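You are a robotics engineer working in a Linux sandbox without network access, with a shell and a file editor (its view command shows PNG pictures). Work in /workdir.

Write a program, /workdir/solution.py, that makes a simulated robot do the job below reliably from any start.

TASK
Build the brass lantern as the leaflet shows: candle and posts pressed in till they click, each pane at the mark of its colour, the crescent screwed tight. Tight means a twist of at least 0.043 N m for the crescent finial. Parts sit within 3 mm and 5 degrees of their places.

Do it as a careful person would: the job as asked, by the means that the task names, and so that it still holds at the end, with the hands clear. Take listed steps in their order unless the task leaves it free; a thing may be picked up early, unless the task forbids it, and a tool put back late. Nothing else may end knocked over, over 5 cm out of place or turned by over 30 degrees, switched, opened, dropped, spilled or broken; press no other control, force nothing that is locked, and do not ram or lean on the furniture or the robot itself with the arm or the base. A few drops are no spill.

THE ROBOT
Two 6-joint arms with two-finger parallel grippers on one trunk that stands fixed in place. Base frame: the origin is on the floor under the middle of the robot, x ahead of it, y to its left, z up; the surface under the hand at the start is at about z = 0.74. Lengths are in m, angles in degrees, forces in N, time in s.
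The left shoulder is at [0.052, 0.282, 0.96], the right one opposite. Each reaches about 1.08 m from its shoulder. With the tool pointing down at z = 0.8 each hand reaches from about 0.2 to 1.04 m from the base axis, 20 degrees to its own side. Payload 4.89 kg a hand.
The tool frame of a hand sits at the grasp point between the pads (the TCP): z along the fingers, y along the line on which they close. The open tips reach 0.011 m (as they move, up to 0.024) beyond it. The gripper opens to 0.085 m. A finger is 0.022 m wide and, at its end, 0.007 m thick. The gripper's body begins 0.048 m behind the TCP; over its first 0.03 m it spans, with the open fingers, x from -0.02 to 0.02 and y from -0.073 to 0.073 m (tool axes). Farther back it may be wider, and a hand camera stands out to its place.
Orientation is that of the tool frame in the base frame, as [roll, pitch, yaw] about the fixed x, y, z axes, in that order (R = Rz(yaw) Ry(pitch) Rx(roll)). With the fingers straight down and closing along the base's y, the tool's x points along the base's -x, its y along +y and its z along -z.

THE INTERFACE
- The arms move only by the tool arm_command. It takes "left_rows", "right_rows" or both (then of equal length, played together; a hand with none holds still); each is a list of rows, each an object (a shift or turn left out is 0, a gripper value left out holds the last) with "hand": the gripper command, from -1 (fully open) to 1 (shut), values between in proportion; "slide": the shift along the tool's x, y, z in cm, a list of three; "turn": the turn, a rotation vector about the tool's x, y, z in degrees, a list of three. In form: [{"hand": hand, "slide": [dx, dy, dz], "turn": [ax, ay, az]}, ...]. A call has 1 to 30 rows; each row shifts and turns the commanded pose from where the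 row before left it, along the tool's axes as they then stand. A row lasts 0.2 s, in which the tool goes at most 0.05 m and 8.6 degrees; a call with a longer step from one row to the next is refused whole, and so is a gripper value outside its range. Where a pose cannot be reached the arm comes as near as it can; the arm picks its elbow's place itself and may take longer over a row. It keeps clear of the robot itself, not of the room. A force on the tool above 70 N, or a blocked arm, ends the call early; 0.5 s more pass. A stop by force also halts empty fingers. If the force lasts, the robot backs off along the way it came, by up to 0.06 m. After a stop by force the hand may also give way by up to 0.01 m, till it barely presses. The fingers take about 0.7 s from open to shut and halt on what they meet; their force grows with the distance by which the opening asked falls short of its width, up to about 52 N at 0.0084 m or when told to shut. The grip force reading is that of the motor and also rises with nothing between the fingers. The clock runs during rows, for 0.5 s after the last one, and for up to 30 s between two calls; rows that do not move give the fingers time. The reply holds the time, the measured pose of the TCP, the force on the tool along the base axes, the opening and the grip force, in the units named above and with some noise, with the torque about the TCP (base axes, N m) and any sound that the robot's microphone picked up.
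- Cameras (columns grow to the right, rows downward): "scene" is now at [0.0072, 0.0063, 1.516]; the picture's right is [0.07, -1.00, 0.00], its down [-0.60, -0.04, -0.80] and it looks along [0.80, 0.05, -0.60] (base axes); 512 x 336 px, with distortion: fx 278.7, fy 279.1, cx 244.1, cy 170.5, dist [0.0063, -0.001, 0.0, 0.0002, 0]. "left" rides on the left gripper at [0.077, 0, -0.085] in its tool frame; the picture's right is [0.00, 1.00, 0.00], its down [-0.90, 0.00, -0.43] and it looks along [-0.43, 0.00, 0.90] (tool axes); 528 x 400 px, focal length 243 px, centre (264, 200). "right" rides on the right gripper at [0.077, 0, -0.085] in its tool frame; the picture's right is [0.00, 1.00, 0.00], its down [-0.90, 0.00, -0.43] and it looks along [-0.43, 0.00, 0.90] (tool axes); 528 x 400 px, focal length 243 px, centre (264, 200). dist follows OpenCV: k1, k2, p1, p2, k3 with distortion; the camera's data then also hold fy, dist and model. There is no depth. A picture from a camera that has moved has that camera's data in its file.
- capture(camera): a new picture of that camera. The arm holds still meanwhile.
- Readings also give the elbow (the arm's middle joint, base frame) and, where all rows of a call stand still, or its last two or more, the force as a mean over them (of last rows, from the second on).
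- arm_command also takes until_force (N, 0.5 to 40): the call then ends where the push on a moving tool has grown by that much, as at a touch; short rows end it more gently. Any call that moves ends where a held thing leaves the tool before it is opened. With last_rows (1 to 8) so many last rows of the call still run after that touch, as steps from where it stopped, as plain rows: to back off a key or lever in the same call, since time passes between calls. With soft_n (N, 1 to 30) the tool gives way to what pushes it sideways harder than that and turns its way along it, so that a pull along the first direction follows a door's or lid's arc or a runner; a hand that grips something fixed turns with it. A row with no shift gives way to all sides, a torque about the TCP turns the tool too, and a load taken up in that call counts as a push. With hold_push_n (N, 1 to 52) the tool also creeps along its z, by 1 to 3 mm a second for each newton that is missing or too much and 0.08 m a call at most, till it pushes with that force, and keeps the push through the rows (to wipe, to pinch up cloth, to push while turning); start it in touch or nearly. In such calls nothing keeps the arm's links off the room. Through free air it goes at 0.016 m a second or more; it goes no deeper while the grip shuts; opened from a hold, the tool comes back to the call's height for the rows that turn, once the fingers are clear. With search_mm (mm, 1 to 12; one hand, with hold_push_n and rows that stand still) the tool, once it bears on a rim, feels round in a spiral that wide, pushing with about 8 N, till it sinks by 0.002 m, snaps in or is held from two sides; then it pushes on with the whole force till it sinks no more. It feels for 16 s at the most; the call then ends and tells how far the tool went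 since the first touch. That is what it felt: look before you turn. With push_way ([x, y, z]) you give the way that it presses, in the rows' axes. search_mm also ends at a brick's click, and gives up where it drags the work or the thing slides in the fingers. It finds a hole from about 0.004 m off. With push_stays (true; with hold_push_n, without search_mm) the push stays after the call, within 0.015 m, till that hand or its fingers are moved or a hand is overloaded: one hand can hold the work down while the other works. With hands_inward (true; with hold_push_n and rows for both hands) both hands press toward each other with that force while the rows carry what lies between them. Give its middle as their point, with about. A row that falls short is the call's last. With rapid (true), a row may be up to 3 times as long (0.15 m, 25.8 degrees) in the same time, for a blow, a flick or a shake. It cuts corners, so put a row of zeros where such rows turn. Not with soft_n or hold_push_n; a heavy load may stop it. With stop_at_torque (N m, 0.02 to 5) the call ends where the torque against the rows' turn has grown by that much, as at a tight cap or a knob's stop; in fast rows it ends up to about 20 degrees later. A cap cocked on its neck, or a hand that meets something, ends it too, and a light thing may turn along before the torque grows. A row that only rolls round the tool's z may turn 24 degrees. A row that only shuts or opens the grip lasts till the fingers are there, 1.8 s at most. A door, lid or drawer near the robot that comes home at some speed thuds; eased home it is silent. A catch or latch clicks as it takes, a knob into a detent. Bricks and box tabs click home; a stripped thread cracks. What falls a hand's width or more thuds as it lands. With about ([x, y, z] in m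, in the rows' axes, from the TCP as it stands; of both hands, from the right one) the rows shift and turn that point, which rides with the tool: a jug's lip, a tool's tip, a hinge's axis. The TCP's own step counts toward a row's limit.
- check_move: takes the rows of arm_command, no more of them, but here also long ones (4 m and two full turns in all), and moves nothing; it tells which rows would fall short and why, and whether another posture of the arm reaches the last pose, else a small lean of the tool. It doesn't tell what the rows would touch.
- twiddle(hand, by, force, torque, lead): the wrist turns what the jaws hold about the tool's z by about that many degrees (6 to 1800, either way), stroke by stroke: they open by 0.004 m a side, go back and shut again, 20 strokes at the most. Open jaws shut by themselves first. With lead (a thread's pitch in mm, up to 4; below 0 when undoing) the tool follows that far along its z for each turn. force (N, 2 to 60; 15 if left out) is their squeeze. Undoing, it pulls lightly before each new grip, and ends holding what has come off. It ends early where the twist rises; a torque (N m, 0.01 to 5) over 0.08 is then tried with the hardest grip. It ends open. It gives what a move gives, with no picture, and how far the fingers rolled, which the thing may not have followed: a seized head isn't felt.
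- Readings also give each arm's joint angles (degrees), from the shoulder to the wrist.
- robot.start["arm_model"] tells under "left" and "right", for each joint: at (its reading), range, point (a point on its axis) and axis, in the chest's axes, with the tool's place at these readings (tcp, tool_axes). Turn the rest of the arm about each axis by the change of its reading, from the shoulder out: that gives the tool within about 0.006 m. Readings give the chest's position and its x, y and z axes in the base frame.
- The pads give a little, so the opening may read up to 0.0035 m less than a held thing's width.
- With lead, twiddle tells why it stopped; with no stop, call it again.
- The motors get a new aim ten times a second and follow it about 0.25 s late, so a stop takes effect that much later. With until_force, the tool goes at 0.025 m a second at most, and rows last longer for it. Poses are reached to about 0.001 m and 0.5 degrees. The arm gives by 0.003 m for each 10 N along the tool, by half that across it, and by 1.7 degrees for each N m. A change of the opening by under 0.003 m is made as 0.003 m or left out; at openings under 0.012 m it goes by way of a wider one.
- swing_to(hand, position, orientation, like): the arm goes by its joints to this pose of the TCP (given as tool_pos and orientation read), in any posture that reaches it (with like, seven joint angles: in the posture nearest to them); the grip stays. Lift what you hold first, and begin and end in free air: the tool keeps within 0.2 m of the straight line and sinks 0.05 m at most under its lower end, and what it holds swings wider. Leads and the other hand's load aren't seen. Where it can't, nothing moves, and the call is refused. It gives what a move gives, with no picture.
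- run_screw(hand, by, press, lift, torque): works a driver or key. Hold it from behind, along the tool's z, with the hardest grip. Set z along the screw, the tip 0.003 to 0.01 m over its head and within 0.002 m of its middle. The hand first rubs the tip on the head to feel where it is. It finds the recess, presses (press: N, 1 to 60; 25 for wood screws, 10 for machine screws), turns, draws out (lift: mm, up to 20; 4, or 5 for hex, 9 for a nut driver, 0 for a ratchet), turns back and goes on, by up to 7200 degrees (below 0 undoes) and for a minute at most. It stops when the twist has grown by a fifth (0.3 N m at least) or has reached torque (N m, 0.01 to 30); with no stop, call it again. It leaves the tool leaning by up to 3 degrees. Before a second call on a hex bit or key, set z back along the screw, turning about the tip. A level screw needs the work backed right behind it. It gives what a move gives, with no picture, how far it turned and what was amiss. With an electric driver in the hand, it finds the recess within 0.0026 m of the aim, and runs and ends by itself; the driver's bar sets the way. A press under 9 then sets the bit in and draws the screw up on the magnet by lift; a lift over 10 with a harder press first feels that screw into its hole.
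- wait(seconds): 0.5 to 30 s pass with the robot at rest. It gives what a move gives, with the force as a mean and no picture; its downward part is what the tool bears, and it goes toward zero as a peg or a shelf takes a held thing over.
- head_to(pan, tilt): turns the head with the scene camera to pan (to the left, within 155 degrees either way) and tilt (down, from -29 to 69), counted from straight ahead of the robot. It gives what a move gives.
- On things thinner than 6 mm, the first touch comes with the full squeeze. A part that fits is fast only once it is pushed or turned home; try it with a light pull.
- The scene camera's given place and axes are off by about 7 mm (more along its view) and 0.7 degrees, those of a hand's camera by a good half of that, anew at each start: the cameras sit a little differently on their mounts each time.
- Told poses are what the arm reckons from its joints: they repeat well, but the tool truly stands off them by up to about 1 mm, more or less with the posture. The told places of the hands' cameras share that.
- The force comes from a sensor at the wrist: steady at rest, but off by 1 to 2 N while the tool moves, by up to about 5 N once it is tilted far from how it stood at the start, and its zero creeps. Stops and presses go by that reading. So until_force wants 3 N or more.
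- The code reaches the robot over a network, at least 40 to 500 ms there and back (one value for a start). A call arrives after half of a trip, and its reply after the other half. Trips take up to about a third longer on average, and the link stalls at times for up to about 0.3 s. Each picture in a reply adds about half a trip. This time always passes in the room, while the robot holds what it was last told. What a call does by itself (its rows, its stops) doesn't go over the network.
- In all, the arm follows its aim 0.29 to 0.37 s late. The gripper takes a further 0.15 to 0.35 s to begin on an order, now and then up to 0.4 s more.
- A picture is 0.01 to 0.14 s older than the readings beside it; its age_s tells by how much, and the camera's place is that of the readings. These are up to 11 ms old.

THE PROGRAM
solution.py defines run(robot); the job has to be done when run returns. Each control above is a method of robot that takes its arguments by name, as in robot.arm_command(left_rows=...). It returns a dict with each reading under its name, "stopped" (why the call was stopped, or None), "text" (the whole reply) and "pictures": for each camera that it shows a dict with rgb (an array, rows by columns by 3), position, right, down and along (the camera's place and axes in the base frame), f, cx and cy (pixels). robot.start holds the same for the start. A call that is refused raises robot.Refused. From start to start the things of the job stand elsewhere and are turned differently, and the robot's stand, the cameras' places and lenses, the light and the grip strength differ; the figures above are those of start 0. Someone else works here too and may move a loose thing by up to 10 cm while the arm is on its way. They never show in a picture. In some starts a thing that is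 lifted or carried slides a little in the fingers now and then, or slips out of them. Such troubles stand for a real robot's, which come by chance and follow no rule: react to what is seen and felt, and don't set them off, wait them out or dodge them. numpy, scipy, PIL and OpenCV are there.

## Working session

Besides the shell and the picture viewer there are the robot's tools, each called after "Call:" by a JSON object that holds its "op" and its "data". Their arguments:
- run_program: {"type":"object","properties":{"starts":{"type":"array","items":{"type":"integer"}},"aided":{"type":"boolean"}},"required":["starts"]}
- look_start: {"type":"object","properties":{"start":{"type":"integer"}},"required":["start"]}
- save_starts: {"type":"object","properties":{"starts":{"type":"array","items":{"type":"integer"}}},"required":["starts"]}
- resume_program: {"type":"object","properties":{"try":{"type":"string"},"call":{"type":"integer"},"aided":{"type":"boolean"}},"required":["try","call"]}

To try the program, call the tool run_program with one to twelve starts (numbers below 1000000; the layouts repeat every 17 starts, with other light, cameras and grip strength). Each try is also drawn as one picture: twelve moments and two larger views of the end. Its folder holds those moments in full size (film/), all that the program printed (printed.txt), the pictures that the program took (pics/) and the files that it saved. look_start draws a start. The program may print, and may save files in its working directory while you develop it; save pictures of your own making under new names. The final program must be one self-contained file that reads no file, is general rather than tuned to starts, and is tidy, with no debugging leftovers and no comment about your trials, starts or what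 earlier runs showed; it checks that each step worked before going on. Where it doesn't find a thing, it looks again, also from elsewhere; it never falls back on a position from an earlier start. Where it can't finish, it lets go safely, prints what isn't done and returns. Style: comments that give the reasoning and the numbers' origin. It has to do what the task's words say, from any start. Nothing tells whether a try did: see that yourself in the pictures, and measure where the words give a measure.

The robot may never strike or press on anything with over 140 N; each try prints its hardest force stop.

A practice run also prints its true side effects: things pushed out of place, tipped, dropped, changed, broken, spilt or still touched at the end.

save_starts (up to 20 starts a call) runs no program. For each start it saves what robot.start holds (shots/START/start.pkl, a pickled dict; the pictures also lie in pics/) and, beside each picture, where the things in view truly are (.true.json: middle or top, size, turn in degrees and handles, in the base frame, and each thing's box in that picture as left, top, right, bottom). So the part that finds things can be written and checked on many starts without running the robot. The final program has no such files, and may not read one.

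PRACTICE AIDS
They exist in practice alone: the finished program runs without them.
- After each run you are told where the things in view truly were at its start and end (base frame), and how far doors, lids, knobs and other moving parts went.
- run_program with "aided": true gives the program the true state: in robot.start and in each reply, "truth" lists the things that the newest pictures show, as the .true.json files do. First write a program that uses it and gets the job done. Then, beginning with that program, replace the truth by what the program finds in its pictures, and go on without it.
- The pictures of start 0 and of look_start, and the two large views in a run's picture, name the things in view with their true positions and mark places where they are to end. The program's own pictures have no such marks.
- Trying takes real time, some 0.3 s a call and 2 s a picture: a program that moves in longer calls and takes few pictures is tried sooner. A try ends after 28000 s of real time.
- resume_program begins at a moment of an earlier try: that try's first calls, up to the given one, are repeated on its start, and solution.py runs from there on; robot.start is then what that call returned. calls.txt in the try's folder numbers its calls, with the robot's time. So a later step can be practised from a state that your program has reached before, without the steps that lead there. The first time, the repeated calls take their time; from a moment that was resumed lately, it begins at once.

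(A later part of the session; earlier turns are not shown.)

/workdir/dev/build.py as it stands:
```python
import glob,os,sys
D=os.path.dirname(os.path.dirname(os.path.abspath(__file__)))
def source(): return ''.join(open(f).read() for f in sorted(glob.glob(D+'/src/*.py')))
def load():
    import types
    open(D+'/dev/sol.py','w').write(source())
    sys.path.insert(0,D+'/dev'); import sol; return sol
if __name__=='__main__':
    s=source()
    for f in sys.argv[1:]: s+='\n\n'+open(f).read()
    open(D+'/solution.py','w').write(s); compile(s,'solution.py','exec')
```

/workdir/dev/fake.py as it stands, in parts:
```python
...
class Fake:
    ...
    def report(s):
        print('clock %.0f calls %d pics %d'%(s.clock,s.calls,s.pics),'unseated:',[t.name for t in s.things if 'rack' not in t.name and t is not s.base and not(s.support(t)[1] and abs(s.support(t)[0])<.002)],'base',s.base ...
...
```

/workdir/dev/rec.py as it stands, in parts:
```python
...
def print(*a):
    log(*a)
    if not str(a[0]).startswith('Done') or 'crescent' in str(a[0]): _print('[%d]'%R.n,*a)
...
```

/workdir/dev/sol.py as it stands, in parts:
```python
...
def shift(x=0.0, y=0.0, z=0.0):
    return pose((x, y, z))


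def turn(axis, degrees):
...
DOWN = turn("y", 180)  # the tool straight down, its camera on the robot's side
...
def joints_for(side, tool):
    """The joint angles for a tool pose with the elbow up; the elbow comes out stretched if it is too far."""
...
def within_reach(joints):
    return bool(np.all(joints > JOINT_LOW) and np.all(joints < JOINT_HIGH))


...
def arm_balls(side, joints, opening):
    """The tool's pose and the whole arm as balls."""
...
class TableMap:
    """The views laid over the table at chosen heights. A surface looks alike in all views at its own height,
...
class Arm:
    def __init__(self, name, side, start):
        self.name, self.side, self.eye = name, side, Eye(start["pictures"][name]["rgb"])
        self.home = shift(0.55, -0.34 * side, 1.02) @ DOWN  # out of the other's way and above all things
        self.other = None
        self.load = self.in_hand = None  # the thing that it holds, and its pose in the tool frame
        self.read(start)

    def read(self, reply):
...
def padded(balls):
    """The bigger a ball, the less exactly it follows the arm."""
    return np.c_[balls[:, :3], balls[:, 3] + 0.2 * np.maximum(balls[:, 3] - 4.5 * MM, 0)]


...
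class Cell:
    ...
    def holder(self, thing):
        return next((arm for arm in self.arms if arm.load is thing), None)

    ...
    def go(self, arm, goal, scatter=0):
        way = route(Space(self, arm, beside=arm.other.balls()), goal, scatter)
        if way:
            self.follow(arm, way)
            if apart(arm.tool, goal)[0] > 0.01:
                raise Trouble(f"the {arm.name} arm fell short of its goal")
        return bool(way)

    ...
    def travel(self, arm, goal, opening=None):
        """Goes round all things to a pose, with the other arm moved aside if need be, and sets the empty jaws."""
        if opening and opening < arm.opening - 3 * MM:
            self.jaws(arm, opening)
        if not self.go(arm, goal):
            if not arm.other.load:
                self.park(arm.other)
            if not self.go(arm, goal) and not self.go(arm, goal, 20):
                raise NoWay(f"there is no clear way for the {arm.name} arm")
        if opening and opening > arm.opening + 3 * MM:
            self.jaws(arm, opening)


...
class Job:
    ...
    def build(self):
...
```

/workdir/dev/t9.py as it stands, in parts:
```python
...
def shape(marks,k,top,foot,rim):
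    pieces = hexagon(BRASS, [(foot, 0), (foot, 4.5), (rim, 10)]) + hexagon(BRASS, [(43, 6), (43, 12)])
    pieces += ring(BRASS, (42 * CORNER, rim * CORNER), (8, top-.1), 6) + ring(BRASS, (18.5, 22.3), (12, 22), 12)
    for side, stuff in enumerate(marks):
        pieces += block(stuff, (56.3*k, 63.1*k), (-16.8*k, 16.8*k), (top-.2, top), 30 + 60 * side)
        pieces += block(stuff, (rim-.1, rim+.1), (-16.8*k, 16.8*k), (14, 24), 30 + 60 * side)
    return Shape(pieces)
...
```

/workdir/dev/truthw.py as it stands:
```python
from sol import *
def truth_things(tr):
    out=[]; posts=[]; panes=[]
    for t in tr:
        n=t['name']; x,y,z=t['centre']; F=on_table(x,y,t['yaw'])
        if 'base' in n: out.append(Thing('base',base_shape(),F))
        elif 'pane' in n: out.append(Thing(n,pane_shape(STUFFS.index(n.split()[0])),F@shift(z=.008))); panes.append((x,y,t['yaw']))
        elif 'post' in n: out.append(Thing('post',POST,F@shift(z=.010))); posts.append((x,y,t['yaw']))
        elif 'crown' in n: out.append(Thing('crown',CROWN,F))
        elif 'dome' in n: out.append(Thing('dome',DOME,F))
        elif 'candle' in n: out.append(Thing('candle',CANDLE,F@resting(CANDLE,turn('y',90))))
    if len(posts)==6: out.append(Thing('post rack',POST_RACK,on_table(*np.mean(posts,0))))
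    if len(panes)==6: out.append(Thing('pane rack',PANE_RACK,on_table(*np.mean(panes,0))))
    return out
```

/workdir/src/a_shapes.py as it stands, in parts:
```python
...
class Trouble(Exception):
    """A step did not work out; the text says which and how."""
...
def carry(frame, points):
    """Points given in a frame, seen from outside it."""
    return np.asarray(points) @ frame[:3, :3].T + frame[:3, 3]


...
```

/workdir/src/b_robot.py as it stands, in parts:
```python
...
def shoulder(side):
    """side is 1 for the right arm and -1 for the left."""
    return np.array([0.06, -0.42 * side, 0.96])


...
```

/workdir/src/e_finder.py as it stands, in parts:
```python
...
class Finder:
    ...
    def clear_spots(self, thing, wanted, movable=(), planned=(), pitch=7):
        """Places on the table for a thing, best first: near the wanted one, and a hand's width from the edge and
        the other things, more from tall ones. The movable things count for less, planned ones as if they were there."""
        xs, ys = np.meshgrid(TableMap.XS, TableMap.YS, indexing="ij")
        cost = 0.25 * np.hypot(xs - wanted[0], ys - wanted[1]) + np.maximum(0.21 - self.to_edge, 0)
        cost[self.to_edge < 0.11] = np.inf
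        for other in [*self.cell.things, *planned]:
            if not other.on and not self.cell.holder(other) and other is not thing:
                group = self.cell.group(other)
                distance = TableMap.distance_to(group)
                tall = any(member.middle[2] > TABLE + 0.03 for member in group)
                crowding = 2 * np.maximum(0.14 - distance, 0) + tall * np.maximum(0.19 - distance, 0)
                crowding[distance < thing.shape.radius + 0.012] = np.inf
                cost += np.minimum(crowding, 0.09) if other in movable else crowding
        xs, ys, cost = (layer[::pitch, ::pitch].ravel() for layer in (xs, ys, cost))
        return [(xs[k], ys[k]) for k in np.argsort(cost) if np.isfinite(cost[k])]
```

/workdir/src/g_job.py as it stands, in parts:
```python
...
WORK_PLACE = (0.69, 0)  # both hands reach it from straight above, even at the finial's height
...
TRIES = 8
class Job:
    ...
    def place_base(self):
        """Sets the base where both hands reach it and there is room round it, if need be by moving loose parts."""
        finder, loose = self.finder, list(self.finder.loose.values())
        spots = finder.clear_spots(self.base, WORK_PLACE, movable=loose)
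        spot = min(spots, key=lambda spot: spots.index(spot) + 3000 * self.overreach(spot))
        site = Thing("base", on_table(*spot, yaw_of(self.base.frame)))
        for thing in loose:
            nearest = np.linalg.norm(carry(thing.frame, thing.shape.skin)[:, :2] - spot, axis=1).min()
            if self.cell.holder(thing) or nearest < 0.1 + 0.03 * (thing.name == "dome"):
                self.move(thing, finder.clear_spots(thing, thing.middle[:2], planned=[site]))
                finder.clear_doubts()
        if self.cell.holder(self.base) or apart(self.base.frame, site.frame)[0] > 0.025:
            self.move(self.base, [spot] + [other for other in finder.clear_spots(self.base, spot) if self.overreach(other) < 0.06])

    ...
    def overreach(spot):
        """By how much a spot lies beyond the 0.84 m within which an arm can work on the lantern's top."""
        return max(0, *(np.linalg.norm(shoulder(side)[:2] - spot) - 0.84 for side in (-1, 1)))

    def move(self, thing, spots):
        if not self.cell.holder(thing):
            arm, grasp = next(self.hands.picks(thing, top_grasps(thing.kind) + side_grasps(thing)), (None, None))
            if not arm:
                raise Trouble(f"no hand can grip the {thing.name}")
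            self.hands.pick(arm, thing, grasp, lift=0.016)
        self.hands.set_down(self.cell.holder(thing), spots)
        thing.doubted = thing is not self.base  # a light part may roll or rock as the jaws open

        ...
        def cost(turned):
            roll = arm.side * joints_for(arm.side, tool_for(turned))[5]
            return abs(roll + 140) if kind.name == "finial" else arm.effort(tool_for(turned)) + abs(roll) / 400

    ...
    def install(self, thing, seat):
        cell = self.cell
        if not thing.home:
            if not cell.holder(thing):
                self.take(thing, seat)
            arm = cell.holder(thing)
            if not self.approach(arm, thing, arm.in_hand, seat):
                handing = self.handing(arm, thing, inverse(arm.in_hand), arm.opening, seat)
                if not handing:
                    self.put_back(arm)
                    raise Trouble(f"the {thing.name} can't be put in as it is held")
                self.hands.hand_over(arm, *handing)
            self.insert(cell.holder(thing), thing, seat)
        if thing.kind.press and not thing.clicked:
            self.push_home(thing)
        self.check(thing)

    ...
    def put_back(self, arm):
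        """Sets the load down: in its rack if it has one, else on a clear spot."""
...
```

```bash
cd /workdir; cat > dev/ed.py <<'EOF'
class Ed:
    def __init__(s,p): s.p='/workdir/'+p; s.s=open(s.p).read()
    def __enter__(s): return s
    def __exit__(s,t,*a):
        if t is None: open(s.p,'w').write(s.s)
    def rep(s,a,b,cnt=1):
        assert s.s.count(a)==cnt,(a,s.s.count(a)); s.s=s.s.replace(a,b)
    def between(s,a,b,new):
        i=s.s.index(a); j=s.s.index(b,i) if b else len(s.s); s.s=s.s[:i]+new+s.s[j:]
EOF
cd dev; python - <<'EOF'
from ed import Ed
with Ed('src/e_finder.py') as e:
    e.rep('''        cost[self.to_edge < 0.11] = np.inf
''','''        cost[self.to_edge < 0.11] = np.inf
        for side in (-1, 1) if thing is self.base else ():  # an arm can work on the lantern's top up to 0.84 m away
            cost += 4 * np.maximum(np.hypot(xs - shoulder(side)[0], ys - shoulder(side)[1]) - 0.84, 0)
''')
with Ed('src/g_job.py') as e:
    e.rep('''        spots = finder.clear_spots(self.base, WORK_PLACE, movable=loose)
        spot = min(spots, key=lambda spot: spots.index(spot) + 3000 * self.overreach(spot))
''','''        spot = finder.clear_spots(self.base, WORK_PLACE, movable=loose)[0]
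''')
    e.between("            self.move(self.base, [spot]","    def move(",'''            self.move(self.base, [spot] + finder.clear_spots(self.base, spot))

''')
    e.rep('''        if not thing.home:
            if not cell.holder(thing):
''','''        if not thing.home:
            if cell.holder(thing) and cell.setbacks == TRIES // 2:
                self.put_back(cell.holder(thing))
                raise Trouble(f"the {thing.name} is to be gripped anew")
            if not cell.holder(thing):
''')
EOF
cat > t12.py <<'EOF'
from fake import *
for i in sys.argv[1:]:
    r=Fake(int(i)); j=Job(r); F=j.finder
    for t,o in zip(j.cell.things,r.things): t.frame=o.frame; t.doubted=False
    xs,ys=np.meshgrid(TableMap.XS,TableMap.YS,indexing='ij'); F.to_edge=np.minimum(np.minimum(xs-.49,1.25-xs),.6-abs(ys))
    sp=F.clear_spots(j.base,WORK_PLACE,movable=list(F.loose.values()))[0]
    print(i,np.round(sp,3),{t.name:round(np.linalg.norm(carry(t.frame,t.shape.skin)[:,:2]-sp,axis=1).min(),3) for t in j.cell.things[1:7] if np.linalg.norm(carry(t.frame,t.shape.skin)[:,:2]-sp,axis=1).min()<.17})
EOF
python t12.py 0 1 2 3 4 5 6 7 8 9 10 11 12 | sed 's/np.float64//g'
```

```text
0 [ 0.681 -0.028] {'candle': (0.142)}
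1 [0.681 0.014] {'pane rack': (0.139), 'candle': (0.144), 'finial': (0.054)}
2 [0.702 0.077] {'candle': (0.154), 'finial': (0.141)}
3 [0.618 0.077] {'post rack': (0.14), 'candle': (0.16)}
4 [ 0.702 -0.028] {'candle': (0.145)}
5 [ 0.702 -0.007] {'candle': (0.15)}
6 [ 0.702 -0.028] {'candle': (0.142), 'finial': (0.032)}
7 [ 0.639 -0.175] {'post rack': (0.162), 'dome': (0.046)}
8 [0.681 0.014] {'candle': (0.138)}
9 [ 0.702 -0.07 ] {'candle': (0.137)}
10 [ 0.681 -0.112] {'pane rack': (0.16), 'finial': (0.147)}
11 [0.702 0.077] {}
12 [ 0.639 -0.133] {'finial': (0.148)}
```

```bash
cd /workdir/dev; sed -i 's/np.minimum(crowding, 0.09)/np.minimum(crowding, 0.13)/' ../src/e_finder.py; python t12.py 1 6 7 | sed 's/np.float64//g'; (python fake.py 7 4) 2>&1 | grep -v "^Done" | tail -40 & (sleep 3; python fake.py 6 3) 2>&1 | grep -v "^Done"| tail -30; wait
```

```text
1 [ 0.618 -0.07 ] {'pane rack': (0.129), 'finial': (0.148)}
6 [ 0.786 -0.007] {'candle': (0.119), 'finial': (0.113)}
7 [0.618 0.203] {'post rack': (0.114)}
== layout 7
Trying again: there is no clear way for the right arm.
Trying again: there is no clear way for the right arm.
Trying again: there is no clear way for the right arm.
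Trying again: there is no clear way for the right arm.
!! released in the air pane (np.float64(-0.004300028903926589), False)
Trying again: the pane is to be gripped anew.
Trying again: there is no clear way for the right arm.
Trying again: there is no clear way for the right arm.
Giving up: there is no clear way for the right arm. Not done: panes, crown, dome, crescent.
clock 565 calls 232 pics 80 unseated: ['crown', 'dome', 'finial', 'pane', 'pane', 'pane', 'pane', 'pane', 'pane'] base [0.597 0.224]
cpu 139
== layout 4
clock 1079 calls 445 pics 141 unseated: [] base [ 0.702 -0.028]
cpu 249
== layout 6
clock 1073 calls 448 pics 141 unseated: [] base [ 0.786 -0.007]
cpu 261
== layout 3
clock 1098 calls 446 pics 145 unseated: [] base [0.618 0.077]
cpu 196
```

```bash
cd /workdir/dev; python - <<'EOF'
from ed import Ed
with Ed('src/e_finder.py') as e:
    e.rep("np.minimum(crowding, 0.13)","np.minimum(crowding, 0.11)")
    e.rep('''        for side in (-1, 1) if thing is self.base else ():  # an arm can work on the lantern's top up to 0.84 m away
            cost += 4 * np.maximum(np.hypot(xs - shoulder(side)[0], ys - shoulder(side)[1]) - 0.84, 0)
''','''        if thing is self.base:  # an arm can work on the lantern's top up to 0.84 m away, if the other can make room
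            cost += 4 * np.maximum(np.hypot(xs - shoulder(1)[0], abs(ys) - shoulder(1)[1]) - 0.84, 0) + 2 * np.maximum(abs(ys) - 0.13, 0)
''')
with Ed('src/d_cell.py') as e:
    e.rep('''  # out of the other's way and above all things
''','''  # out of the other's way and above all things
        self.retreat = shift(0.4, -0.42 * side, 1.1) @ turn("z", -40 * side) @ DOWN  # still farther out of it
''')
    e.rep('''            if not self.go(arm, goal) and not self.go(arm, goal, 20):
                raise NoWay''','''            if not (self.go(arm, goal) or self.go(arm, goal, 20)
                    or not arm.other.load and self.go(arm.other, arm.other.retreat) and self.go(arm, goal, 20)):
                raise NoWay''')
EOF
python t12.py 1 6 7 | sed 's/np.float64//g'; python - <<'EOF'
import build; build.load()
from sol import *
for T in (shift(0.55,-.34,1.02)@DOWN, shift(0.4, -0.42, 1.1) @ turn("z", -40) @ DOWN,shift(0.42, -0.36, 1.1) @ turn("z", -40) @ DOWN):
    q=joints_for(1,T); B=padded(arm_balls(1,q,.085)[1]); print(q,within_reach(q),(B[:,1]-B[:,3]).min(),(B[:,1]+B[:,3]).max(),(B[:,0]-B[:,3]).min())
EOF
```

```text
1 [ 0.618 -0.07 ] {'pane rack': (0.129), 'finial': (0.148)}
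6 [ 0.702 -0.028] {'candle': (0.142), 'finial': (0.032)}
7 [ 0.66  -0.154] {'post rack': (0.135), 'dome': (0.03)}
[ -6.38547244   0.79709699 107.51426942 108.31136641  90.
  -6.38547244] True -0.5399918924425089 -0.18815017450143057 -0.0076242843718252185
[-23.21095533 -24.98390954 115.48543456  90.50152502  90.
  16.78904467] True -0.579818775006697 -0.12870447629586135 -0.17847548197270285
[-12.07811187 -20.98996752 113.18270123  92.19273371  90.
  27.92188813] True -0.5476557542864491 -0.1581870682382467 -0.16236687041694364
```

```bash
cd /workdir/dev; python - <<'EOF'
import build; build.load()
from sol import *
for T in (shift(0.48, -0.44, 1.1) @ turn("z", -20) @ DOWN,shift(0.45, -0.42, 1.1) @ turn("z", -20) @ DOWN,shift(0.5, -0.45, 1.15) @ DOWN):
    q=joints_for(1,T); B=padded(arm_balls(1,q,.085)[1]); print(q,within_reach(q),(B[:,1]-B[:,3]).min(),(B[:,1]+B[:,3]).max(),(B[:,0]-B[:,3]).min())
EOF
sed -i 's/shift(0.4, -0.42 \* side, 1.1) @ turn("z", -40 \* side) @ DOWN/shift(0.46, -0.42 * side, 1.1) @ DOWN/' ../src/d_cell.py; python fake.py 7 2>&1 | grep -v "^Done" | tail -40
```

```text
[-21.30981962 -12.50825196 107.35384599  94.84559403  90.
  -1.30981962] True -0.6048879140758839 -0.16398863080779374 -0.09925327262354838
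[-2.00957322e+01 -1.71021925e+01  1.10671931e+02  9.35697385e+01
  9.00000000e+01 -9.57322258e-02] True -0.5880610814046929 -0.1532980565331774 -0.13087371779920634
[-21.58888491  -9.70123677  97.81867742  88.11744064  90.
 -21.58888491] True -0.6141513959664875 -0.1713732701691557 -0.08009294286351445
== layout 7
clock 1102 calls 451 pics 141 unseated: [] base [0.597 0.098]
cpu 141
```

```bash
cd /workdir/dev; sed -i 's/+ np.maximum(0.21 - self.to_edge, 0)/+ 1.5 * np.maximum(0.21 - self.to_edge, 0)/' ../src/e_finder.py; python t12.py 0 1 2 3 4 5 6 7 8 9 10 11 12 | sed 's/np.float64//g'; cd ..; python dev/build.py dev/rec.py; cat > dev/frec.py <<'EOF'
# runs the built solution.py (with dev files) on the fake
import sys,os,fake
os.makedirs('/tmp/frec',exist_ok=True); r=fake.Fake(int(sys.argv[1])); os.chdir('/tmp/frec')
g={}; exec(compile(open('/workdir/solution.py').read(),'solution.py','exec'),g); g['run'](r); r.report()
EOF
cd dev; python frec.py 1; tail -30 /tmp/frec/log.txt | cut -c1-200
```

```text
0 [ 0.681 -0.028] {'candle': (0.142)}
1 [0.681 0.014] {'pane rack': (0.139), 'candle': (0.144), 'finial': (0.054)}
2 [0.702 0.077] {'candle': (0.154), 'finial': (0.141)}
3 [0.618 0.077] {'post rack': (0.14), 'candle': (0.16)}
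4 [ 0.702 -0.028] {'candle': (0.145)}
5 [ 0.702 -0.007] {'candle': (0.15)}
6 [ 0.702 -0.028] {'candle': (0.142), 'finial': (0.032)}
7 [ 0.681 -0.133] {'post rack': (0.109), 'dome': (0.016)}
8 [ 0.702 -0.007] {'pane rack': (0.155), 'candle': (0.146)}
9 [ 0.702 -0.07 ] {'candle': (0.137)}
10 [ 0.702 -0.112] {'pane rack': (0.14), 'finial': (0.152)}
11 [0.702 0.077] {}
12 [ 0.66  -0.133] {'pane rack': (0.166), 'finial': (0.136)}
[607] Done: crescent.
clock 1117 calls 466 pics 145 unseated: [] base [0.7 0. ]
[448 785s] Done: panes.
[448 785s] cpu 171 mem 489
[456 800s] pick crown left tilt 0 w 26.0 [] F [0. 0. 0.]
[461 809s]  measure True rough [ 0.  -0.   0.3 -0.  -0.  -0. ] base [ 0.2 -0.1  0.1] [[(255, 0.93), (572, 0.88)]]
[465 812s]  measure True fine [ 0. -0. -0.  0. -0.  0.] base [-0.1  0.1  0. ] [[(252, 0.95), (551, 0.9)]]
[467 819s] STOP force
[470 824s]  press (np.True_, False) start [ 0.2 -0.1] (0.1 -0.0 -0.1|0 0 3) (0.1 -0.0 -0.1|0 0 2)
[475 831s]  check crown 0.1 [[('crown', 252, 0.94), ('base', 406, 0.94)]] truth None
[475 831s] Done: crown.
[475 831s] cpu 181 mem 489
[483 847s] pick dome right tilt 36 w 20.6 [] F [0. 0. 0.]
[489 860s]  measure True rough [ 0.  -0.1  0.3 -0.  -0.1 -0. ] base [-0.  -0.1  0.1] [[(178, 0.88), (690, 0.99)]]
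[493 863s]  measure True fine [-0.   0.   0.   0.   0.1 -0. ] base [-0. -0. -0.] [[(146, 0.84), (661, 1.0)]]
[495 868s] STOP force
[498 873s]  press (np.True_, False) start [0.1 0. ] (0.0 0.0 0.0|0 0 3) (0.0 0.0 0.0|0 0 2)
[503 880s]  check dome 0.1 [[('dome', 96, 0.65), ('base', 601, 1.0)]] truth None
[503 880s] Done: dome.
[503 880s] cpu 192 mem 489
[511 895s] pick finial left tilt 0 w 23.5 [] F [0. 0. 0.]
[516 907s]  measure True rough [ 0.1  0.1  0.3 -0.3  0.   0.2] base [0. 0. 0.] [[(163, 0.94)]]
[520 914s]  close finial True [(24.0, [0, 0, 0.0]), (24.0, [0, 0, 0.0]), (np.float64(4.1), [0, 0, 0.0])]
[528 934s]  measure True rough [-0.1  0.1 -0.1  0.1  0.1  0. ] base [ 0.3 -0.   0. ] [[(45, 0.9), (411, 0.97)]]
[532 940s]  measure True fine [ 0. -0. -0.  0.  0.  0.] base [-0.1  0.   0.1] [[(20, 0.71), (429, 0.97)]]
[534 945s] STOP force
[537 949s]  press (np.True_, False) start [0.2 0.1] (0.0 -0.0 -0.1|0 0 3) (0.0 -0.0 -0.1|0 0 2)
[594 1089s] STOP torque
[602 1102s]  tight True 0.2 0.9699
[607 1110s]  check finial 2.1 [[('finial', 60, 0.86), ('base', 405, 0.97)]] truth None
[607 1110s] Done: crescent.
[607 1110s] cpu 205 mem 489
```

Call:
{"op": "run_program", "data": {"starts": [35,36,38,39,40,41,42,43,47,48,49,50], "aided": true}}

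```text
start 35: the program ran to its end; ended at 1326 s after 686 calls; force stops 0; side effects: none; picture: runs/023_start35/film.png
truly, at the start (base frame, m): lantern base middle [0.861, 0.01, 0.754], turned -97.0 degrees; red pane middle [0.763, -0.146, 0.798], turned -90.0 degrees; green pane middle [0.827, -0.276, 0.798], turned -90.0 degrees; blue pane middle [0.763, -0.211, 0.798], turned -90.0 degrees; red pane middle [0.827, -0.211, 0.798], turned -90.0 degrees; green pane middle [0.763, -0.276, 0.798], turned -90.0 degrees; blue pane middle [0.827, -0.146, 0.798], turned -90.0 degrees; lantern crown middle [0.993, 0.222, 0.747], turned 84.0 degrees; lantern dome middle [1.027, -0.056, 0.781], turned 164.0 degrees; battery candle middle [0.778, 0.146, 0.758], turned -27.0 degrees; lantern post middle [0.816, 0.349, 0.806], turned -97.0 degrees; lantern post middle [0.809, 0.294, 0.806], turned -97.0 degrees; lantern post middle [0.802, 0.24, 0.806], turned -97.0 degrees; lantern post middle [0.871, 0.342, 0.806], turned -97.0 degrees; lantern post middle [0.865, 0.287, 0.806], turned -97.0 degrees; lantern post middle [0.858, 0.233, 0.806], turned -97.0 degrees
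truly, at the end (base frame, m): lantern base middle [0.702, 0.014, 0.754], turned -97.0 degrees; red pane middle [0.681, 0.062, 0.802], turned -157.0 degrees; red pane middle [0.722, -0.033, 0.802], turned -157.0 degrees; green pane middle [0.652, 0.021, 0.802], turned -97.0 degrees; blue pane middle [0.672, -0.027, 0.802], turned -37.0 degrees; lantern crown middle [0.702, 0.014, 0.855], turned 82.0 degrees; lantern dome middle [0.702, 0.014, 0.896], turned -160.0 degrees; lantern post middle [0.748, -0.021, 0.811], turned -128.0 degrees; lantern post middle [0.648, -0.008, 0.811], turned -129.0 degrees; lantern post middle [0.695, -0.044, 0.811], turned -126.0 degrees; lantern post middle [0.71, 0.071, 0.811], turned -128.0 degrees; lantern post middle [0.656, 0.049, 0.811], turned -99.0 degrees; crescent finial middle [0.702, 0.014, 0.952], turned -10.0 degrees; grooved block middle [0.795, -0.211, 0.753], turned -90.0 degrees; drilled block middle [0.837, 0.291, 0.752], turned -97.0 degrees
[684] Done: crescent.

start 36: the program ran to its end; ended at 1037 s after 500 calls; force stops 0; side effects: ln post4 on the floor; picture: runs/023_start36/film.png
truly, at the start (base frame, m): lantern base middle [0.843, -0.029, 0.754], turned -114.0 degrees; red pane middle [0.888, -0.204, 0.798], turned -82.0 degrees; green pane middle [0.969, -0.324, 0.798], turned -82.0 degrees; blue pane middle [0.897, -0.268, 0.798], turned -82.0 degrees; red pane middle [0.961, -0.26, 0.798], turned -82.0 degrees; green pane middle [0.906, -0.333, 0.798], turned -82.0 degrees; blue pane middle [0.952, -0.195, 0.798], turned -82.0 degrees; lantern crown middle [1.016, 0.137, 0.747], turned -87.0 degrees; lantern dome middle [1.003, -0.039, 0.781], turned -98.0 degrees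; battery candle middle [0.855, 0.162, 0.758], turned -85.0 degrees; lantern post middle [0.845, 0.368, 0.806], turned -80.0 degrees; lantern post middle [0.854, 0.314, 0.806], turned -80.0 degrees; lantern post middle [0.864, 0.26, 0.806], turned -80.0 degrees; lantern post middle [0.9, 0.378, 0.806], turned -80.0 degrees; lantern post middle [0.91, 0.324, 0.806], turned -80.0 degrees; lantern post middle [0.919, 0.27, 0.806], turned -80.0 degrees
truly, at the end (base frame, m): lantern base middle [0.701, 0.077, 0.754], turned -114.0 degrees; red pane middle [0.888, -0.204, 0.798], turned -82.0 degrees; green pane middle [0.969, -0.324, 0.798], turned -82.0 degrees; blue pane middle [0.897, -0.268, 0.798], turned -82.0 degrees; red pane middle [0.961, -0.26, 0.798], turned -82.0 degrees; green pane middle [0.906, -0.333, 0.798], turned -82.0 degrees; blue pane middle [0.952, -0.195, 0.798], turned -82.0 degrees; lantern crown middle [1.016, 0.137, 0.747], turned -87.0 degrees; lantern dome middle [1.003, -0.039, 0.781], turned -98.0 degrees; battery candle middle [0.701, 0.077, 0.784], turned -74.0 degrees; lantern post middle [0.678, 0.024, 0.811], turned -54.0 degrees; lantern post middle [0.644, 0.071, 0.811], turned -118.0 degrees; lantern post middle [0.736, 0.03, 0.811], turned -85.0 degrees; lantern post middle [0.667, 0.124, 0.811], turned -114.0 degrees; lantern post middle [0.615, -0.575, 0.006], turned -25.0 degrees; lantern post middle [0.919, 0.27, 0.806], turned -80.0 degrees
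[65] Trying again: the candle isn't where it was.
[266] Trying again: the post slipped out of the left hand.
[300] Trying again: the post has shifted in the left hand.
[304] Trying again: the post has shifted in the left hand.
[311] Trying again: the right hand missed the post.
[314] ODD {'heard': 'thud'}
[315] ODD {'heard': 'thud'}
[316] Trying again: the post is to be gripped anew.
[386] Trying again: not found: post.
[438] Trying again: not found: post.
[498] Giving up: not found: post. Not done: posts, panes, crown, dome, crescent.

start 38: the program ran to its end; ended at 1244 s after 732 calls; force stops 0; side effects: none; picture: runs/023_start38/film.png
truly, at the start (base frame, m): lantern base middle [0.761, -0.079, 0.754], turned -72.0 degrees; red pane middle [0.769, -0.248, 0.798], turned -79.0 degrees; green pane middle [0.857, -0.362, 0.798], turned -79.0 degrees; blue pane middle [0.782, -0.311, 0.798], turned -79.0 degrees; red pane middle [0.845, -0.299, 0.798], turned -79.0 degrees; green pane middle [0.795, -0.375, 0.798], turned -79.0 degrees; blue pane middle [0.832, -0.235, 0.798], turned -79.0 degrees; lantern crown middle [0.952, 0.185, 0.747], turned -101.0 degrees; lantern dome middle [0.98, -0.07, 0.781], turned -46.0 degrees; battery candle middle [0.789, 0.114, 0.758], turned -165.0 degrees; lantern post middle [0.73, 0.296, 0.806], turned -67.0 degrees; lantern post middle [0.751, 0.245, 0.806], turned -67.0 degrees; lantern post middle [0.772, 0.194, 0.806], turned -67.0 degrees; lantern post middle [0.782, 0.317, 0.806], turned -67.0 degrees; lantern post middle [0.803, 0.267, 0.806], turned -67.0 degrees; lantern post middle [0.824, 0.216, 0.806], turned -67.0 degrees
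truly, at the end (base frame, m): lantern base middle [0.703, -0.028, 0.754], turned -72.0 degrees; red pane middle [0.665, 0.006, 0.802], turned -132.0 degrees; green pane middle [0.655, -0.043, 0.802], turned -73.0 degrees; blue pane middle [0.691, -0.077, 0.802], turned -12.0 degrees; lantern crown middle [0.703, -0.029, 0.855], turned -73.0 degrees; lantern dome middle [0.703, -0.029, 0.896], turned -15.0 degrees; lantern post middle [0.664, -0.071, 0.811], turned -102.0 degrees; lantern post middle [0.721, -0.083, 0.811], turned -102.0 degrees; lantern post middle [0.646, -0.016, 0.811], turned -72.0 degrees; lantern post middle [0.76, -0.04, 0.811], turned -102.0 degrees; lantern post middle [0.685, 0.027, 0.811], turned -102.0 degrees; lantern post middle [0.742, 0.015, 0.811], turned -73.0 degrees; crescent finial middle [0.703, -0.029, 0.952], turned -75.0 degrees; drilled block middle [0.777, 0.256, 0.752], turned -67.0 degrees; grooved block middle [0.813, -0.305, 0.753], turned -79.0 degrees
[600] Trying again: the finial didn't go in.
[606] Trying again: the finial met something on the way to its place.
[730] Done: crescent.

start 39: the program ran to its end; ended at 1270 s after 683 calls; force stops 0; side effects: none; picture: runs/023_start39/film.png
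truly, at the start (base frame, m): lantern base middle [0.885, -0.07, 0.754], turned -90.0 degrees; red pane middle [0.777, -0.312, 0.798], turned -93.0 degrees; green pane middle [0.834, -0.445, 0.798], turned -93.0 degrees; blue pane middle [0.774, -0.376, 0.798], turned -93.0 degrees; red pane middle [0.838, -0.38, 0.798], turned -93.0 degrees; green pane middle [0.771, -0.441, 0.798], turned -93.0 degrees; blue pane middle [0.841, -0.315, 0.798], turned -93.0 degrees; lantern crown middle [1.017, 0.232, 0.747], turned -12.0 degrees; lantern dome middle [0.946, -0.403, 0.781], turned 149.0 degrees; battery candle middle [0.873, 0.065, 0.758], turned 50.0 degrees; lantern post middle [0.82, 0.323, 0.806], turned -107.0 degrees; lantern post middle [0.804, 0.27, 0.806], turned -107.0 degrees; lantern post middle [0.788, 0.217, 0.806], turned -107.0 degrees; lantern post middle [0.874, 0.306, 0.806], turned -107.0 degrees; lantern post middle [0.858, 0.253, 0.806], turned -107.0 degrees; lantern post middle [0.841, 0.201, 0.806], turned -107.0 degrees
truly, at the end (base frame, m): lantern base middle [0.723, -0.028, 0.754], turned -91.0 degrees; red pane middle [0.699, 0.015, 0.802], turned -151.0 degrees; red pane middle [0.747, -0.072, 0.802], turned 29.0 degrees; green pane middle [0.671, -0.027, 0.802], turned -91.0 degrees; blue pane middle [0.697, -0.071, 0.802], turned -31.0 degrees; lantern crown middle [0.723, -0.028, 0.855], turned 28.0 degrees; lantern dome middle [0.723, -0.028, 0.896], turned 146.0 degrees; battery candle middle [0.723, -0.028, 0.784], turned 120.0 degrees; lantern post middle [0.773, -0.058, 0.811], turned 74.0 degrees; lantern post middle [0.673, -0.056, 0.811], turned -121.0 degrees; lantern post middle [0.723, -0.086, 0.811], turned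 -121.0 degrees; lantern post middle [0.724, 0.03, 0.811], turned -91.0 degrees; lantern post middle [0.674, 0.002, 0.811], turned -92.0 degrees; crescent finial middle [0.723, -0.028, 0.952], turned -64.0 degrees; grooved block middle [0.806, -0.378, 0.753], turned -93.0 degrees; drilled block middle [0.831, 0.262, 0.752], turned -107.0 degrees
[189] ODD {'heard': 'thud, thud'}
[189] Trying again: the post slipped out of the left hand.
[681] Done: crescent.

start 40: the program ran to its end; ended at 1367 s after 690 calls; force stops 0; side effects: none; picture: runs/023_start40/film.png
truly, at the start (base frame, m): lantern base middle [0.847, -0.048, 0.754], turned -178.0 degrees; red pane middle [0.778, -0.257, 0.798], turned -114.0 degrees; green pane middle [0.783, -0.402, 0.798], turned -114.0 degrees; blue pane middle [0.751, -0.317, 0.798], turned -114.0 degrees; red pane middle [0.81, -0.343, 0.798], turned -114.0 degrees; green pane middle [0.725, -0.376, 0.798], turned -114.0 degrees; blue pane middle [0.837, -0.284, 0.798], turned -114.0 degrees; lantern crown middle [0.981, 0.14, 0.747], turned -79.0 degrees; lantern dome middle [0.985, -0.341, 0.781], turned -98.0 degrees; battery candle middle [0.753, 0.128, 0.758], turned -2.0 degrees; lantern post middle [0.724, 0.329, 0.806], turned -73.0 degrees; lantern post middle [0.74, 0.276, 0.806], turned -73.0 degrees; lantern post middle [0.756, 0.223, 0.806], turned -73.0 degrees; lantern post middle [0.777, 0.345, 0.806], turned -73.0 degrees; lantern post middle [0.793, 0.292, 0.806], turned -73.0 degrees; lantern post middle [0.81, 0.24, 0.806], turned -73.0 degrees
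truly, at the end (base frame, m): lantern base middle [0.724, -0.028, 0.754], turned -178.0 degrees; green pane middle [0.725, -0.079, 0.802], turned 2.0 degrees; blue pane middle [0.68, -0.004, 0.802], turned -118.0 degrees; red pane middle [0.681, -0.055, 0.802], turned -58.0 degrees; lantern crown middle [0.723, -0.028, 0.855], turned -119.0 degrees; lantern dome middle [0.723, -0.028, 0.896], turned -61.0 degrees; lantern post middle [0.696, -0.079, 0.811], turned -89.0 degrees; lantern post middle [0.754, -0.078, 0.811], turned -87.0 degrees; lantern post middle [0.666, -0.03, 0.811], turned -91.0 degrees; lantern post middle [0.693, 0.021, 0.811], turned -89.0 degrees; lantern post middle [0.751, 0.023, 0.811], turned -89.0 degrees; crescent finial middle [0.723, -0.028, 0.952], turned -59.0 degrees; drilled block middle [0.767, 0.285, 0.752], turned -73.0 degrees; grooved block middle [0.78, -0.33, 0.753], turned -114.0 degrees
[688] Done: crescent.

start 41: the program ran to its end; ended at 1774 s after 947 calls; force stops 0; side effects: none; picture: runs/023_start41/film.png
truly, at the start (base frame, m): lantern base middle [0.913, -0.179, 0.754], turned -145.0 degrees; red pane middle [0.847, -0.369, 0.798], turned -90.0 degrees; green pane middle [0.912, -0.498, 0.798], turned -90.0 degrees; blue pane middle [0.848, -0.434, 0.798], turned -90.0 degrees; red pane middle [0.912, -0.433, 0.798], turned -90.0 degrees; green pane middle [0.848, -0.499, 0.798], turned -90.0 degrees; blue pane middle [0.911, -0.368, 0.798], turned -90.0 degrees; lantern crown middle [1.005, 0.018, 0.747], turned -90.0 degrees; lantern dome middle [0.734, -0.165, 0.781], turned -165.0 degrees; battery candle middle [0.897, 0.077, 0.758], turned -75.0 degrees; lantern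 post middle [0.73, 0.108, 0.806], turned -94.0 degrees; lantern post middle [0.727, 0.053, 0.806], turned -94.0 degrees; lantern post middle [0.724, -0.002, 0.806], turned -94.0 degrees; lantern post middle [0.786, 0.104, 0.806], turned -94.0 degrees; lantern post middle [0.783, 0.049, 0.806], turned -94.0 degrees; lantern post middle [0.779, -0.006, 0.806], turned -94.0 degrees
truly, at the end (base frame, m): lantern base middle [0.681, -0.133, 0.754], turned -146.0 degrees; blue pane middle [0.631, -0.137, 0.802], turned -86.0 degrees; red pane middle [0.66, -0.178, 0.802], turned -25.0 degrees; green pane middle [0.654, -0.09, 0.802], turned -146.0 degrees; lantern crown middle [0.681, -0.133, 0.855], turned -87.0 degrees; lantern dome middle [0.681, -0.133, 0.896], turned -149.0 degrees; lantern post middle [0.633, -0.165, 0.811], turned -116.0 degrees; lantern post middle [0.685, -0.19, 0.811], turned -114.0 degrees; lantern post middle [0.677, -0.075, 0.811], turned -116.0 degrees; lantern post middle [0.729, -0.1, 0.811], turned -117.0 degrees; lantern post middle [0.629, -0.107, 0.811], turned -116.0 degrees; crescent finial middle [0.681, -0.133, 0.952], turned -90.0 degrees; grooved block middle [0.88, -0.433, 0.753], turned -90.0 degrees; drilled block middle [0.755, 0.051, 0.752], turned -94.0 degrees
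[166] Trying again: the post didn't go in.
[391] Trying again: the post didn't go in.
[946] Done: crescent.

start 42: the program ran to its end; ended at 1227 s after 679 calls; force stops 0; side effects: none; picture: runs/023_start42/film.png
truly, at the start (base frame, m): lantern base middle [0.882, -0.037, 0.754], turned 102.0 degrees; red pane middle [0.782, -0.187, 0.798], turned -98.0 degrees; green pane middle [0.828, -0.324, 0.798], turned -98.0 degrees; blue pane middle [0.773, -0.251, 0.798], turned -98.0 degrees; red pane middle [0.837, -0.26, 0.798], turned -98.0 degrees; green pane middle [0.765, -0.316, 0.798], turned -98.0 degrees; blue pane middle [0.845, -0.195, 0.798], turned -98.0 degrees; lantern crown middle [1.019, 0.245, 0.747], turned -62.0 degrees; lantern dome middle [0.983, -0.313, 0.781], turned 118.0 degrees; battery candle middle [0.77, 0.147, 0.758], turned -74.0 degrees; lantern post middle [0.744, 0.339, 0.806], turned -57.0 degrees; lantern post middle [0.774, 0.293, 0.806], turned -57.0 degrees; lantern post middle [0.804, 0.247, 0.806], turned -57.0 degrees; lantern post middle [0.791, 0.369, 0.806], turned -57.0 degrees; lantern post middle [0.821, 0.323, 0.806], turned -57.0 degrees; lantern post middle [0.851, 0.278, 0.806], turned -57.0 degrees
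truly, at the end (base frame, m): lantern base middle [0.766, -0.007, 0.754], turned 92.0 degrees; red pane middle [0.738, 0.035, 0.802], turned -148.0 degrees; green pane middle [0.715, -0.01, 0.802], turned -88.0 degrees; red pane middle [0.793, -0.05, 0.802], turned -148.0 degrees; blue pane middle [0.741, -0.053, 0.802], turned 152.0 degrees; lantern crown middle [0.765, -0.007, 0.855], turned -88.0 degrees; lantern dome middle [0.765, -0.007, 0.896], turned 150.0 degrees; battery candle middle [0.766, -0.007, 0.784], turned 91.0 degrees; lantern post middle [0.768, -0.065, 0.811], turned -88.0 degrees; lantern post middle [0.716, -0.038, 0.811], turned -87.0 degrees; lantern post middle [0.714, 0.02, 0.811], turned -87.0 degrees; lantern post middle [0.817, -0.034, 0.811], turned -89.0 degrees; lantern post middle [0.764, 0.051, 0.811], turned -88.0 degrees; crescent finial middle [0.765, -0.007, 0.952], turned -59.0 degrees; drilled block middle [0.797, 0.308, 0.752], turned -57.0 degrees; grooved block middle [0.805, -0.255, 0.753], turned -98.0 degrees
[677] Done: crescent.

start 43: the program ran to its end; ended at 1488 s after 742 calls; force stops 0; side effects: none; picture: runs/023_start43/film.png
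truly, at the start (base frame, m): lantern base middle [0.855, -0.048, 0.754], turned -83.0 degrees; red pane middle [0.86, -0.206, 0.798], turned -115.0 degrees; green pane middle [0.864, -0.351, 0.798], turned -115.0 degrees; blue pane middle [0.833, -0.265, 0.798], turned -115.0 degrees; red pane middle [0.891, -0.292, 0.798], turned -115.0 degrees; green pane middle [0.806, -0.325, 0.798], turned -115.0 degrees; blue pane middle [0.918, -0.233, 0.798], turned -115.0 degrees; lantern crown middle [1.026, 0.109, 0.747], turned -93.0 degrees; lantern dome middle [1.019, -0.072, 0.781], turned -23.0 degrees; battery candle middle [0.754, 0.094, 0.758], turned 50.0 degrees; lantern post middle [0.853, 0.342, 0.806], turned -85.0 degrees; lantern post middle [0.858, 0.287, 0.806], turned -85.0 degrees; lantern post middle [0.863, 0.233, 0.806], turned -85.0 degrees; lantern post middle [0.909, 0.347, 0.806], turned -85.0 degrees; lantern post middle [0.914, 0.292, 0.806], turned -85.0 degrees; lantern post middle [0.919, 0.238, 0.806], turned -85.0 degrees
truly, at the end (base frame, m): lantern base middle [0.702, -0.07, 0.754], turned -85.0 degrees; red pane middle [0.673, -0.028, 0.802], turned -145.0 degrees; blue pane middle [0.723, -0.024, 0.802], turned -25.0 degrees; green pane middle [0.651, -0.076, 0.802], turned 95.0 degrees; blue pane middle [0.681, -0.116, 0.802], turned -25.0 degrees; lantern crown middle [0.702, -0.07, 0.855], turned -86.0 degrees; lantern dome middle [0.702, -0.07, 0.896], turned -28.0 degrees; lantern post middle [0.655, -0.104, 0.811], turned -174.0 degrees; lantern post middle [0.708, -0.128, 0.811], turned -145.0 degrees; lantern post middle [0.65, -0.046, 0.811], turned -117.0 degrees; lantern post middle [0.755, -0.095, 0.811], turned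 -113.0 degrees; lantern post middle [0.697, -0.012, 0.811], turned -114.0 degrees; lantern post middle [0.75, -0.037, 0.811], turned -115.0 degrees; crescent finial middle [0.702, -0.07, 0.952], turned -28.0 degrees; grooved block middle [0.862, -0.279, 0.753], turned -115.0 degrees; drilled block middle [0.886, 0.29, 0.752], turned -85.0 degrees
[327] Trying again: the pane slipped out of the right hand.
[344] ODD {'heard': 'thud'}
[344] Trying again: the right arm was stopped: stopped in row 24 (right hand): the held thing left the tool; the commanded pose is now the measured one.
[345] Trying again: the pane slipped out of the right hand.
[740] Done: crescent.

start 47: the program ran to its end; ended at 1234 s after 682 calls; force stops 0; side effects: none; picture: runs/023_start47/film.png
truly, at the start (base frame, m): lantern base middle [0.857, 0.011, 0.754], turned -86.0 degrees; red pane middle [0.794, -0.228, 0.798], turned -77.0 degrees; green pane middle [0.885, -0.34, 0.798], turned -77.0 degrees; blue pane middle [0.808, -0.291, 0.798], turned -77.0 degrees; red pane middle [0.871, -0.277, 0.798], turned -77.0 degrees; green pane middle [0.823, -0.355, 0.798], turned -77.0 degrees; blue pane middle [0.857, -0.214, 0.798], turned -77.0 degrees; lantern crown middle [0.989, 0.194, 0.747], turned -81.0 degrees; lantern dome middle [0.994, -0.138, 0.781], turned 94.0 degrees; battery candle middle [0.692, 0.068, 0.758], turned 28.0 degrees; lantern post middle [0.79, 0.374, 0.806], turned -98.0 degrees; lantern post middle [0.782, 0.32, 0.806], turned -98.0 degrees; lantern post middle [0.774, 0.265, 0.806], turned -98.0 degrees; lantern post middle [0.846, 0.366, 0.806], turned -98.0 degrees; lantern post middle [0.838, 0.312, 0.806], turned -98.0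 degrees; lantern post middle [0.83, 0.257, 0.806], turned -98.0 degrees
truly, at the end (base frame, m): lantern base middle [0.724, 0.014, 0.754], turned -88.0 degrees; red pane middle [0.698, 0.057, 0.802], turned -148.0 degrees; red pane middle [0.75, -0.029, 0.802], turned 32.0 degrees; green pane middle [0.674, 0.012, 0.802], turned -88.0 degrees; blue pane middle [0.699, -0.032, 0.802], turned -28.0 degrees; lantern crown middle [0.724, 0.014, 0.855], turned -89.0 degrees; lantern dome middle [0.724, 0.014, 0.896], turned 89.0 degrees; lantern post middle [0.775, -0.013, 0.811], turned -117.0 degrees; lantern post middle [0.675, -0.016, 0.811], turned -119.0 degrees; lantern post middle [0.726, -0.044, 0.811], turned -119.0 degrees; lantern post middle [0.723, 0.072, 0.811], turned -118.0 degrees; lantern post middle [0.673, 0.042, 0.811], turned -119.0 degrees; crescent finial middle [0.724, 0.014, 0.952], turned -62.0 degrees; drilled block middle [0.81, 0.316, 0.752], turned -98.0 degrees; grooved block middle [0.84, -0.284, 0.753], turned -77.0 degrees
[680] Done: crescent.

start 48: the program ran to its end; ended at 125 s after 45 calls; force stops 0; side effects: none; picture: runs/023_start48/film.png
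truly, at the start (base frame, m): lantern base middle [0.863, -0.06, 0.754], turned -94.0 degrees; red pane middle [0.719, -0.314, 0.798], turned -73.0 degrees; green pane middle [0.819, -0.419, 0.798], turned -73.0 degrees; blue pane middle [0.739, -0.376, 0.798], turned -73.0 degrees; red pane middle [0.8, -0.357, 0.798], turned -73.0 degrees; green pane middle [0.758, -0.438, 0.798], turned -73.0 degrees; blue pane middle [0.78, -0.295, 0.798], turned -73.0 degrees; lantern crown middle [0.998, 0.132, 0.747], turned -98.0 degrees; lantern dome middle [1.01, -0.309, 0.781], turned 148.0 degrees; battery candle middle [0.736, 0.021, 0.758], turned -174.0 degrees; lantern post middle [0.828, 0.277, 0.806], turned -118.0 degrees; lantern post middle [0.802, 0.229, 0.806], turned -118.0 degrees; lantern post middle [0.776, 0.18, 0.806], turned -118.0 degrees; lantern post middle [0.878, 0.251, 0.806], turned -118.0 degrees; lantern post middle [0.852, 0.202, 0.806], turned -118.0 degrees; lantern post middle [0.826, 0.154, 0.806], turned -118.0 degrees
truly, at the end (base frame, m): lantern base middle [0.863, -0.06, 0.754], turned -94.0 degrees; red pane middle [0.719, -0.314, 0.798], turned -73.0 degrees; green pane middle [0.819, -0.419, 0.798], turned -73.0 degrees; blue pane middle [0.739, -0.376, 0.798], turned -73.0 degrees; red pane middle [0.8, -0.357, 0.798], turned -73.0 degrees; green pane middle [0.758, -0.438, 0.798], turned -73.0 degrees; blue pane middle [0.78, -0.295, 0.798], turned -73.0 degrees; lantern crown middle [0.998, 0.132, 0.747], turned -98.0 degrees; lantern dome middle [1.01, -0.309, 0.781], turned 148.0 degrees; battery candle middle [0.736, 0.021, 0.758], turned -174.0 degrees; lantern post middle [0.828, 0.277, 0.806], turned -118.0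 degrees; lantern post middle [0.802, 0.229, 0.806], turned -118.0 degrees; lantern post middle [0.776, 0.18, 0.806], turned -118.0 degrees; lantern post middle [0.878, 0.251, 0.806], turned -118.0 degrees; lantern post middle [0.852, 0.202, 0.806], turned -118.0 degrees; lantern post middle [0.826, 0.154, 0.806], turned -118.0 degrees
[44] Giving up: the panes' colours don't match the marks. Not done: base, candle, posts, panes, crown, dome, crescent.

start 49: the program ran to its end; ended at 1522 s after 843 calls; force stops 0; side effects: none; picture: runs/023_start49/film.png
truly, at the start (base frame, m): lantern base middle [0.752, -0.037, 0.754], turned 85.0 degrees; red pane middle [0.706, -0.225, 0.798], turned -58.0 degrees; green pane middle [0.828, -0.302, 0.798], turned -58.0 degrees; blue pane middle [0.74, -0.281, 0.798], turned -58.0 degrees; red pane middle [0.794, -0.247, 0.798], turned -58.0 degrees; green pane middle [0.774, -0.336, 0.798], turned -58.0 degrees; blue pane middle [0.76, -0.192, 0.798], turned -58.0 degrees; lantern crown middle [0.956, 0.071, 0.747], turned 174.0 degrees; lantern dome middle [0.938, -0.264, 0.781], turned -99.0 degrees; battery candle middle [0.716, 0.123, 0.758], turned 101.0 degrees; lantern post middle [0.763, 0.35, 0.806], turned -120.0 degrees; lantern post middle [0.736, 0.302, 0.806], turned -120.0 degrees; lantern post middle [0.709, 0.254, 0.806], turned -120.0 degrees; lantern post middle [0.812, 0.322, 0.806], turned -120.0 degrees; lantern post middle [0.785, 0.274, 0.806], turned -120.0 degrees; lantern post middle [0.757, 0.226, 0.806], turned -120.0 degrees
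truly, at the end (base frame, m): lantern base middle [0.723, -0.007, 0.754], turned 82.0 degrees; red pane middle [0.704, 0.039, 0.802], turned -158.0 degrees; red pane middle [0.743, -0.054, 0.802], turned 22.0 degrees; green pane middle [0.673, 0.0, 0.802], turned -98.0 degrees; blue pane middle [0.691, -0.047, 0.802], turned -38.0 degrees; lantern crown middle [0.723, -0.008, 0.855], turned 142.0 degrees; lantern dome middle [0.723, -0.008, 0.896], turned -100.0 degrees; lantern post middle [0.677, 0.028, 0.811], turned -159.0 degrees; lantern post middle [0.669, -0.029, 0.811], turned 171.0 degrees; lantern post middle [0.715, -0.065, 0.811], turned 173.0 degrees; lantern post middle [0.731, 0.05, 0.811], turned -129.0 degrees; lantern post middle [0.769, -0.043, 0.811], turned -158.0 degrees; crescent finial middle [0.723, -0.008, 0.952], turned -71.0 degrees; drilled block middle [0.76, 0.288, 0.752], turned -120.0 degrees; grooved block middle [0.767, -0.264, 0.753], turned -58.0 degrees
[406] Trying again: the pane didn't go in.
[587] Trying again: the pane didn't go in.
[841] Done: crescent.

start 50: the program ran to its end; ended at 1346 s after 669 calls; force stops 0; side effects: none; picture: runs/023_start50/film.png
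truly, at the start (base frame, m): lantern base middle [0.767, 0.018, 0.754], turned 7.0 degrees; red pane middle [0.884, -0.129, 0.798], turned -89.0 degrees; green pane middle [0.95, -0.258, 0.798], turned -89.0 degrees; blue pane middle [0.885, -0.194, 0.798], turned -89.0 degrees; red pane middle [0.949, -0.193, 0.798], turned -89.0 degrees; green pane middle [0.886, -0.259, 0.798], turned -89.0 degrees; blue pane middle [0.948, -0.128, 0.798], turned -89.0 degrees; lantern crown middle [1.007, 0.234, 0.747], turned -89.0 degrees; lantern dome middle [0.973, -0.01, 0.781], turned 157.0 degrees; battery candle middle [0.846, 0.148, 0.758], turned 111.0 degrees; lantern post middle [0.749, 0.437, 0.806], turned -83.0 degrees; lantern post middle [0.756, 0.382, 0.806], turned -83.0 degrees; lantern post middle [0.763, 0.328, 0.806], turned -83.0 degrees; lantern post middle [0.805, 0.444, 0.806], turned -83.0 degrees; lantern post middle [0.812, 0.389, 0.806], turned -83.0 degrees; lantern post middle [0.819, 0.335, 0.806], turned -83.0 degrees
truly, at the end (base frame, m): lantern base middle [0.703, 0.014, 0.754], turned 7.0 degrees; red pane middle [0.663, -0.016, 0.802], turned -53.0 degrees; green pane middle [0.709, -0.035, 0.802], turned 7.0 degrees; blue pane middle [0.657, 0.034, 0.802], turned -112.0 degrees; green pane middle [0.696, 0.064, 0.802], turned -173.0 degrees; lantern crown middle [0.703, 0.015, 0.855], turned -53.0 degrees; lantern dome middle [0.703, 0.015, 0.896], turned 125.0 degrees; battery candle middle [0.703, 0.014, 0.784], turned 98.0 degrees; lantern post middle [0.681, -0.039, 0.811], turned -86.0 degrees; lantern post middle [0.738, -0.032, 0.811], turned -85.0 degrees; lantern post middle [0.645, 0.007, 0.811], turned -114.0 degrees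; lantern post middle [0.668, 0.061, 0.811], turned -143.0 degrees; lantern post middle [0.725, 0.068, 0.811], turned -113.0 degrees; crescent finial middle [0.703, 0.015, 0.952], turned -24.0 degrees; drilled block middle [0.784, 0.386, 0.752], turned -83.0 degrees
[667] Done: crescent.
```

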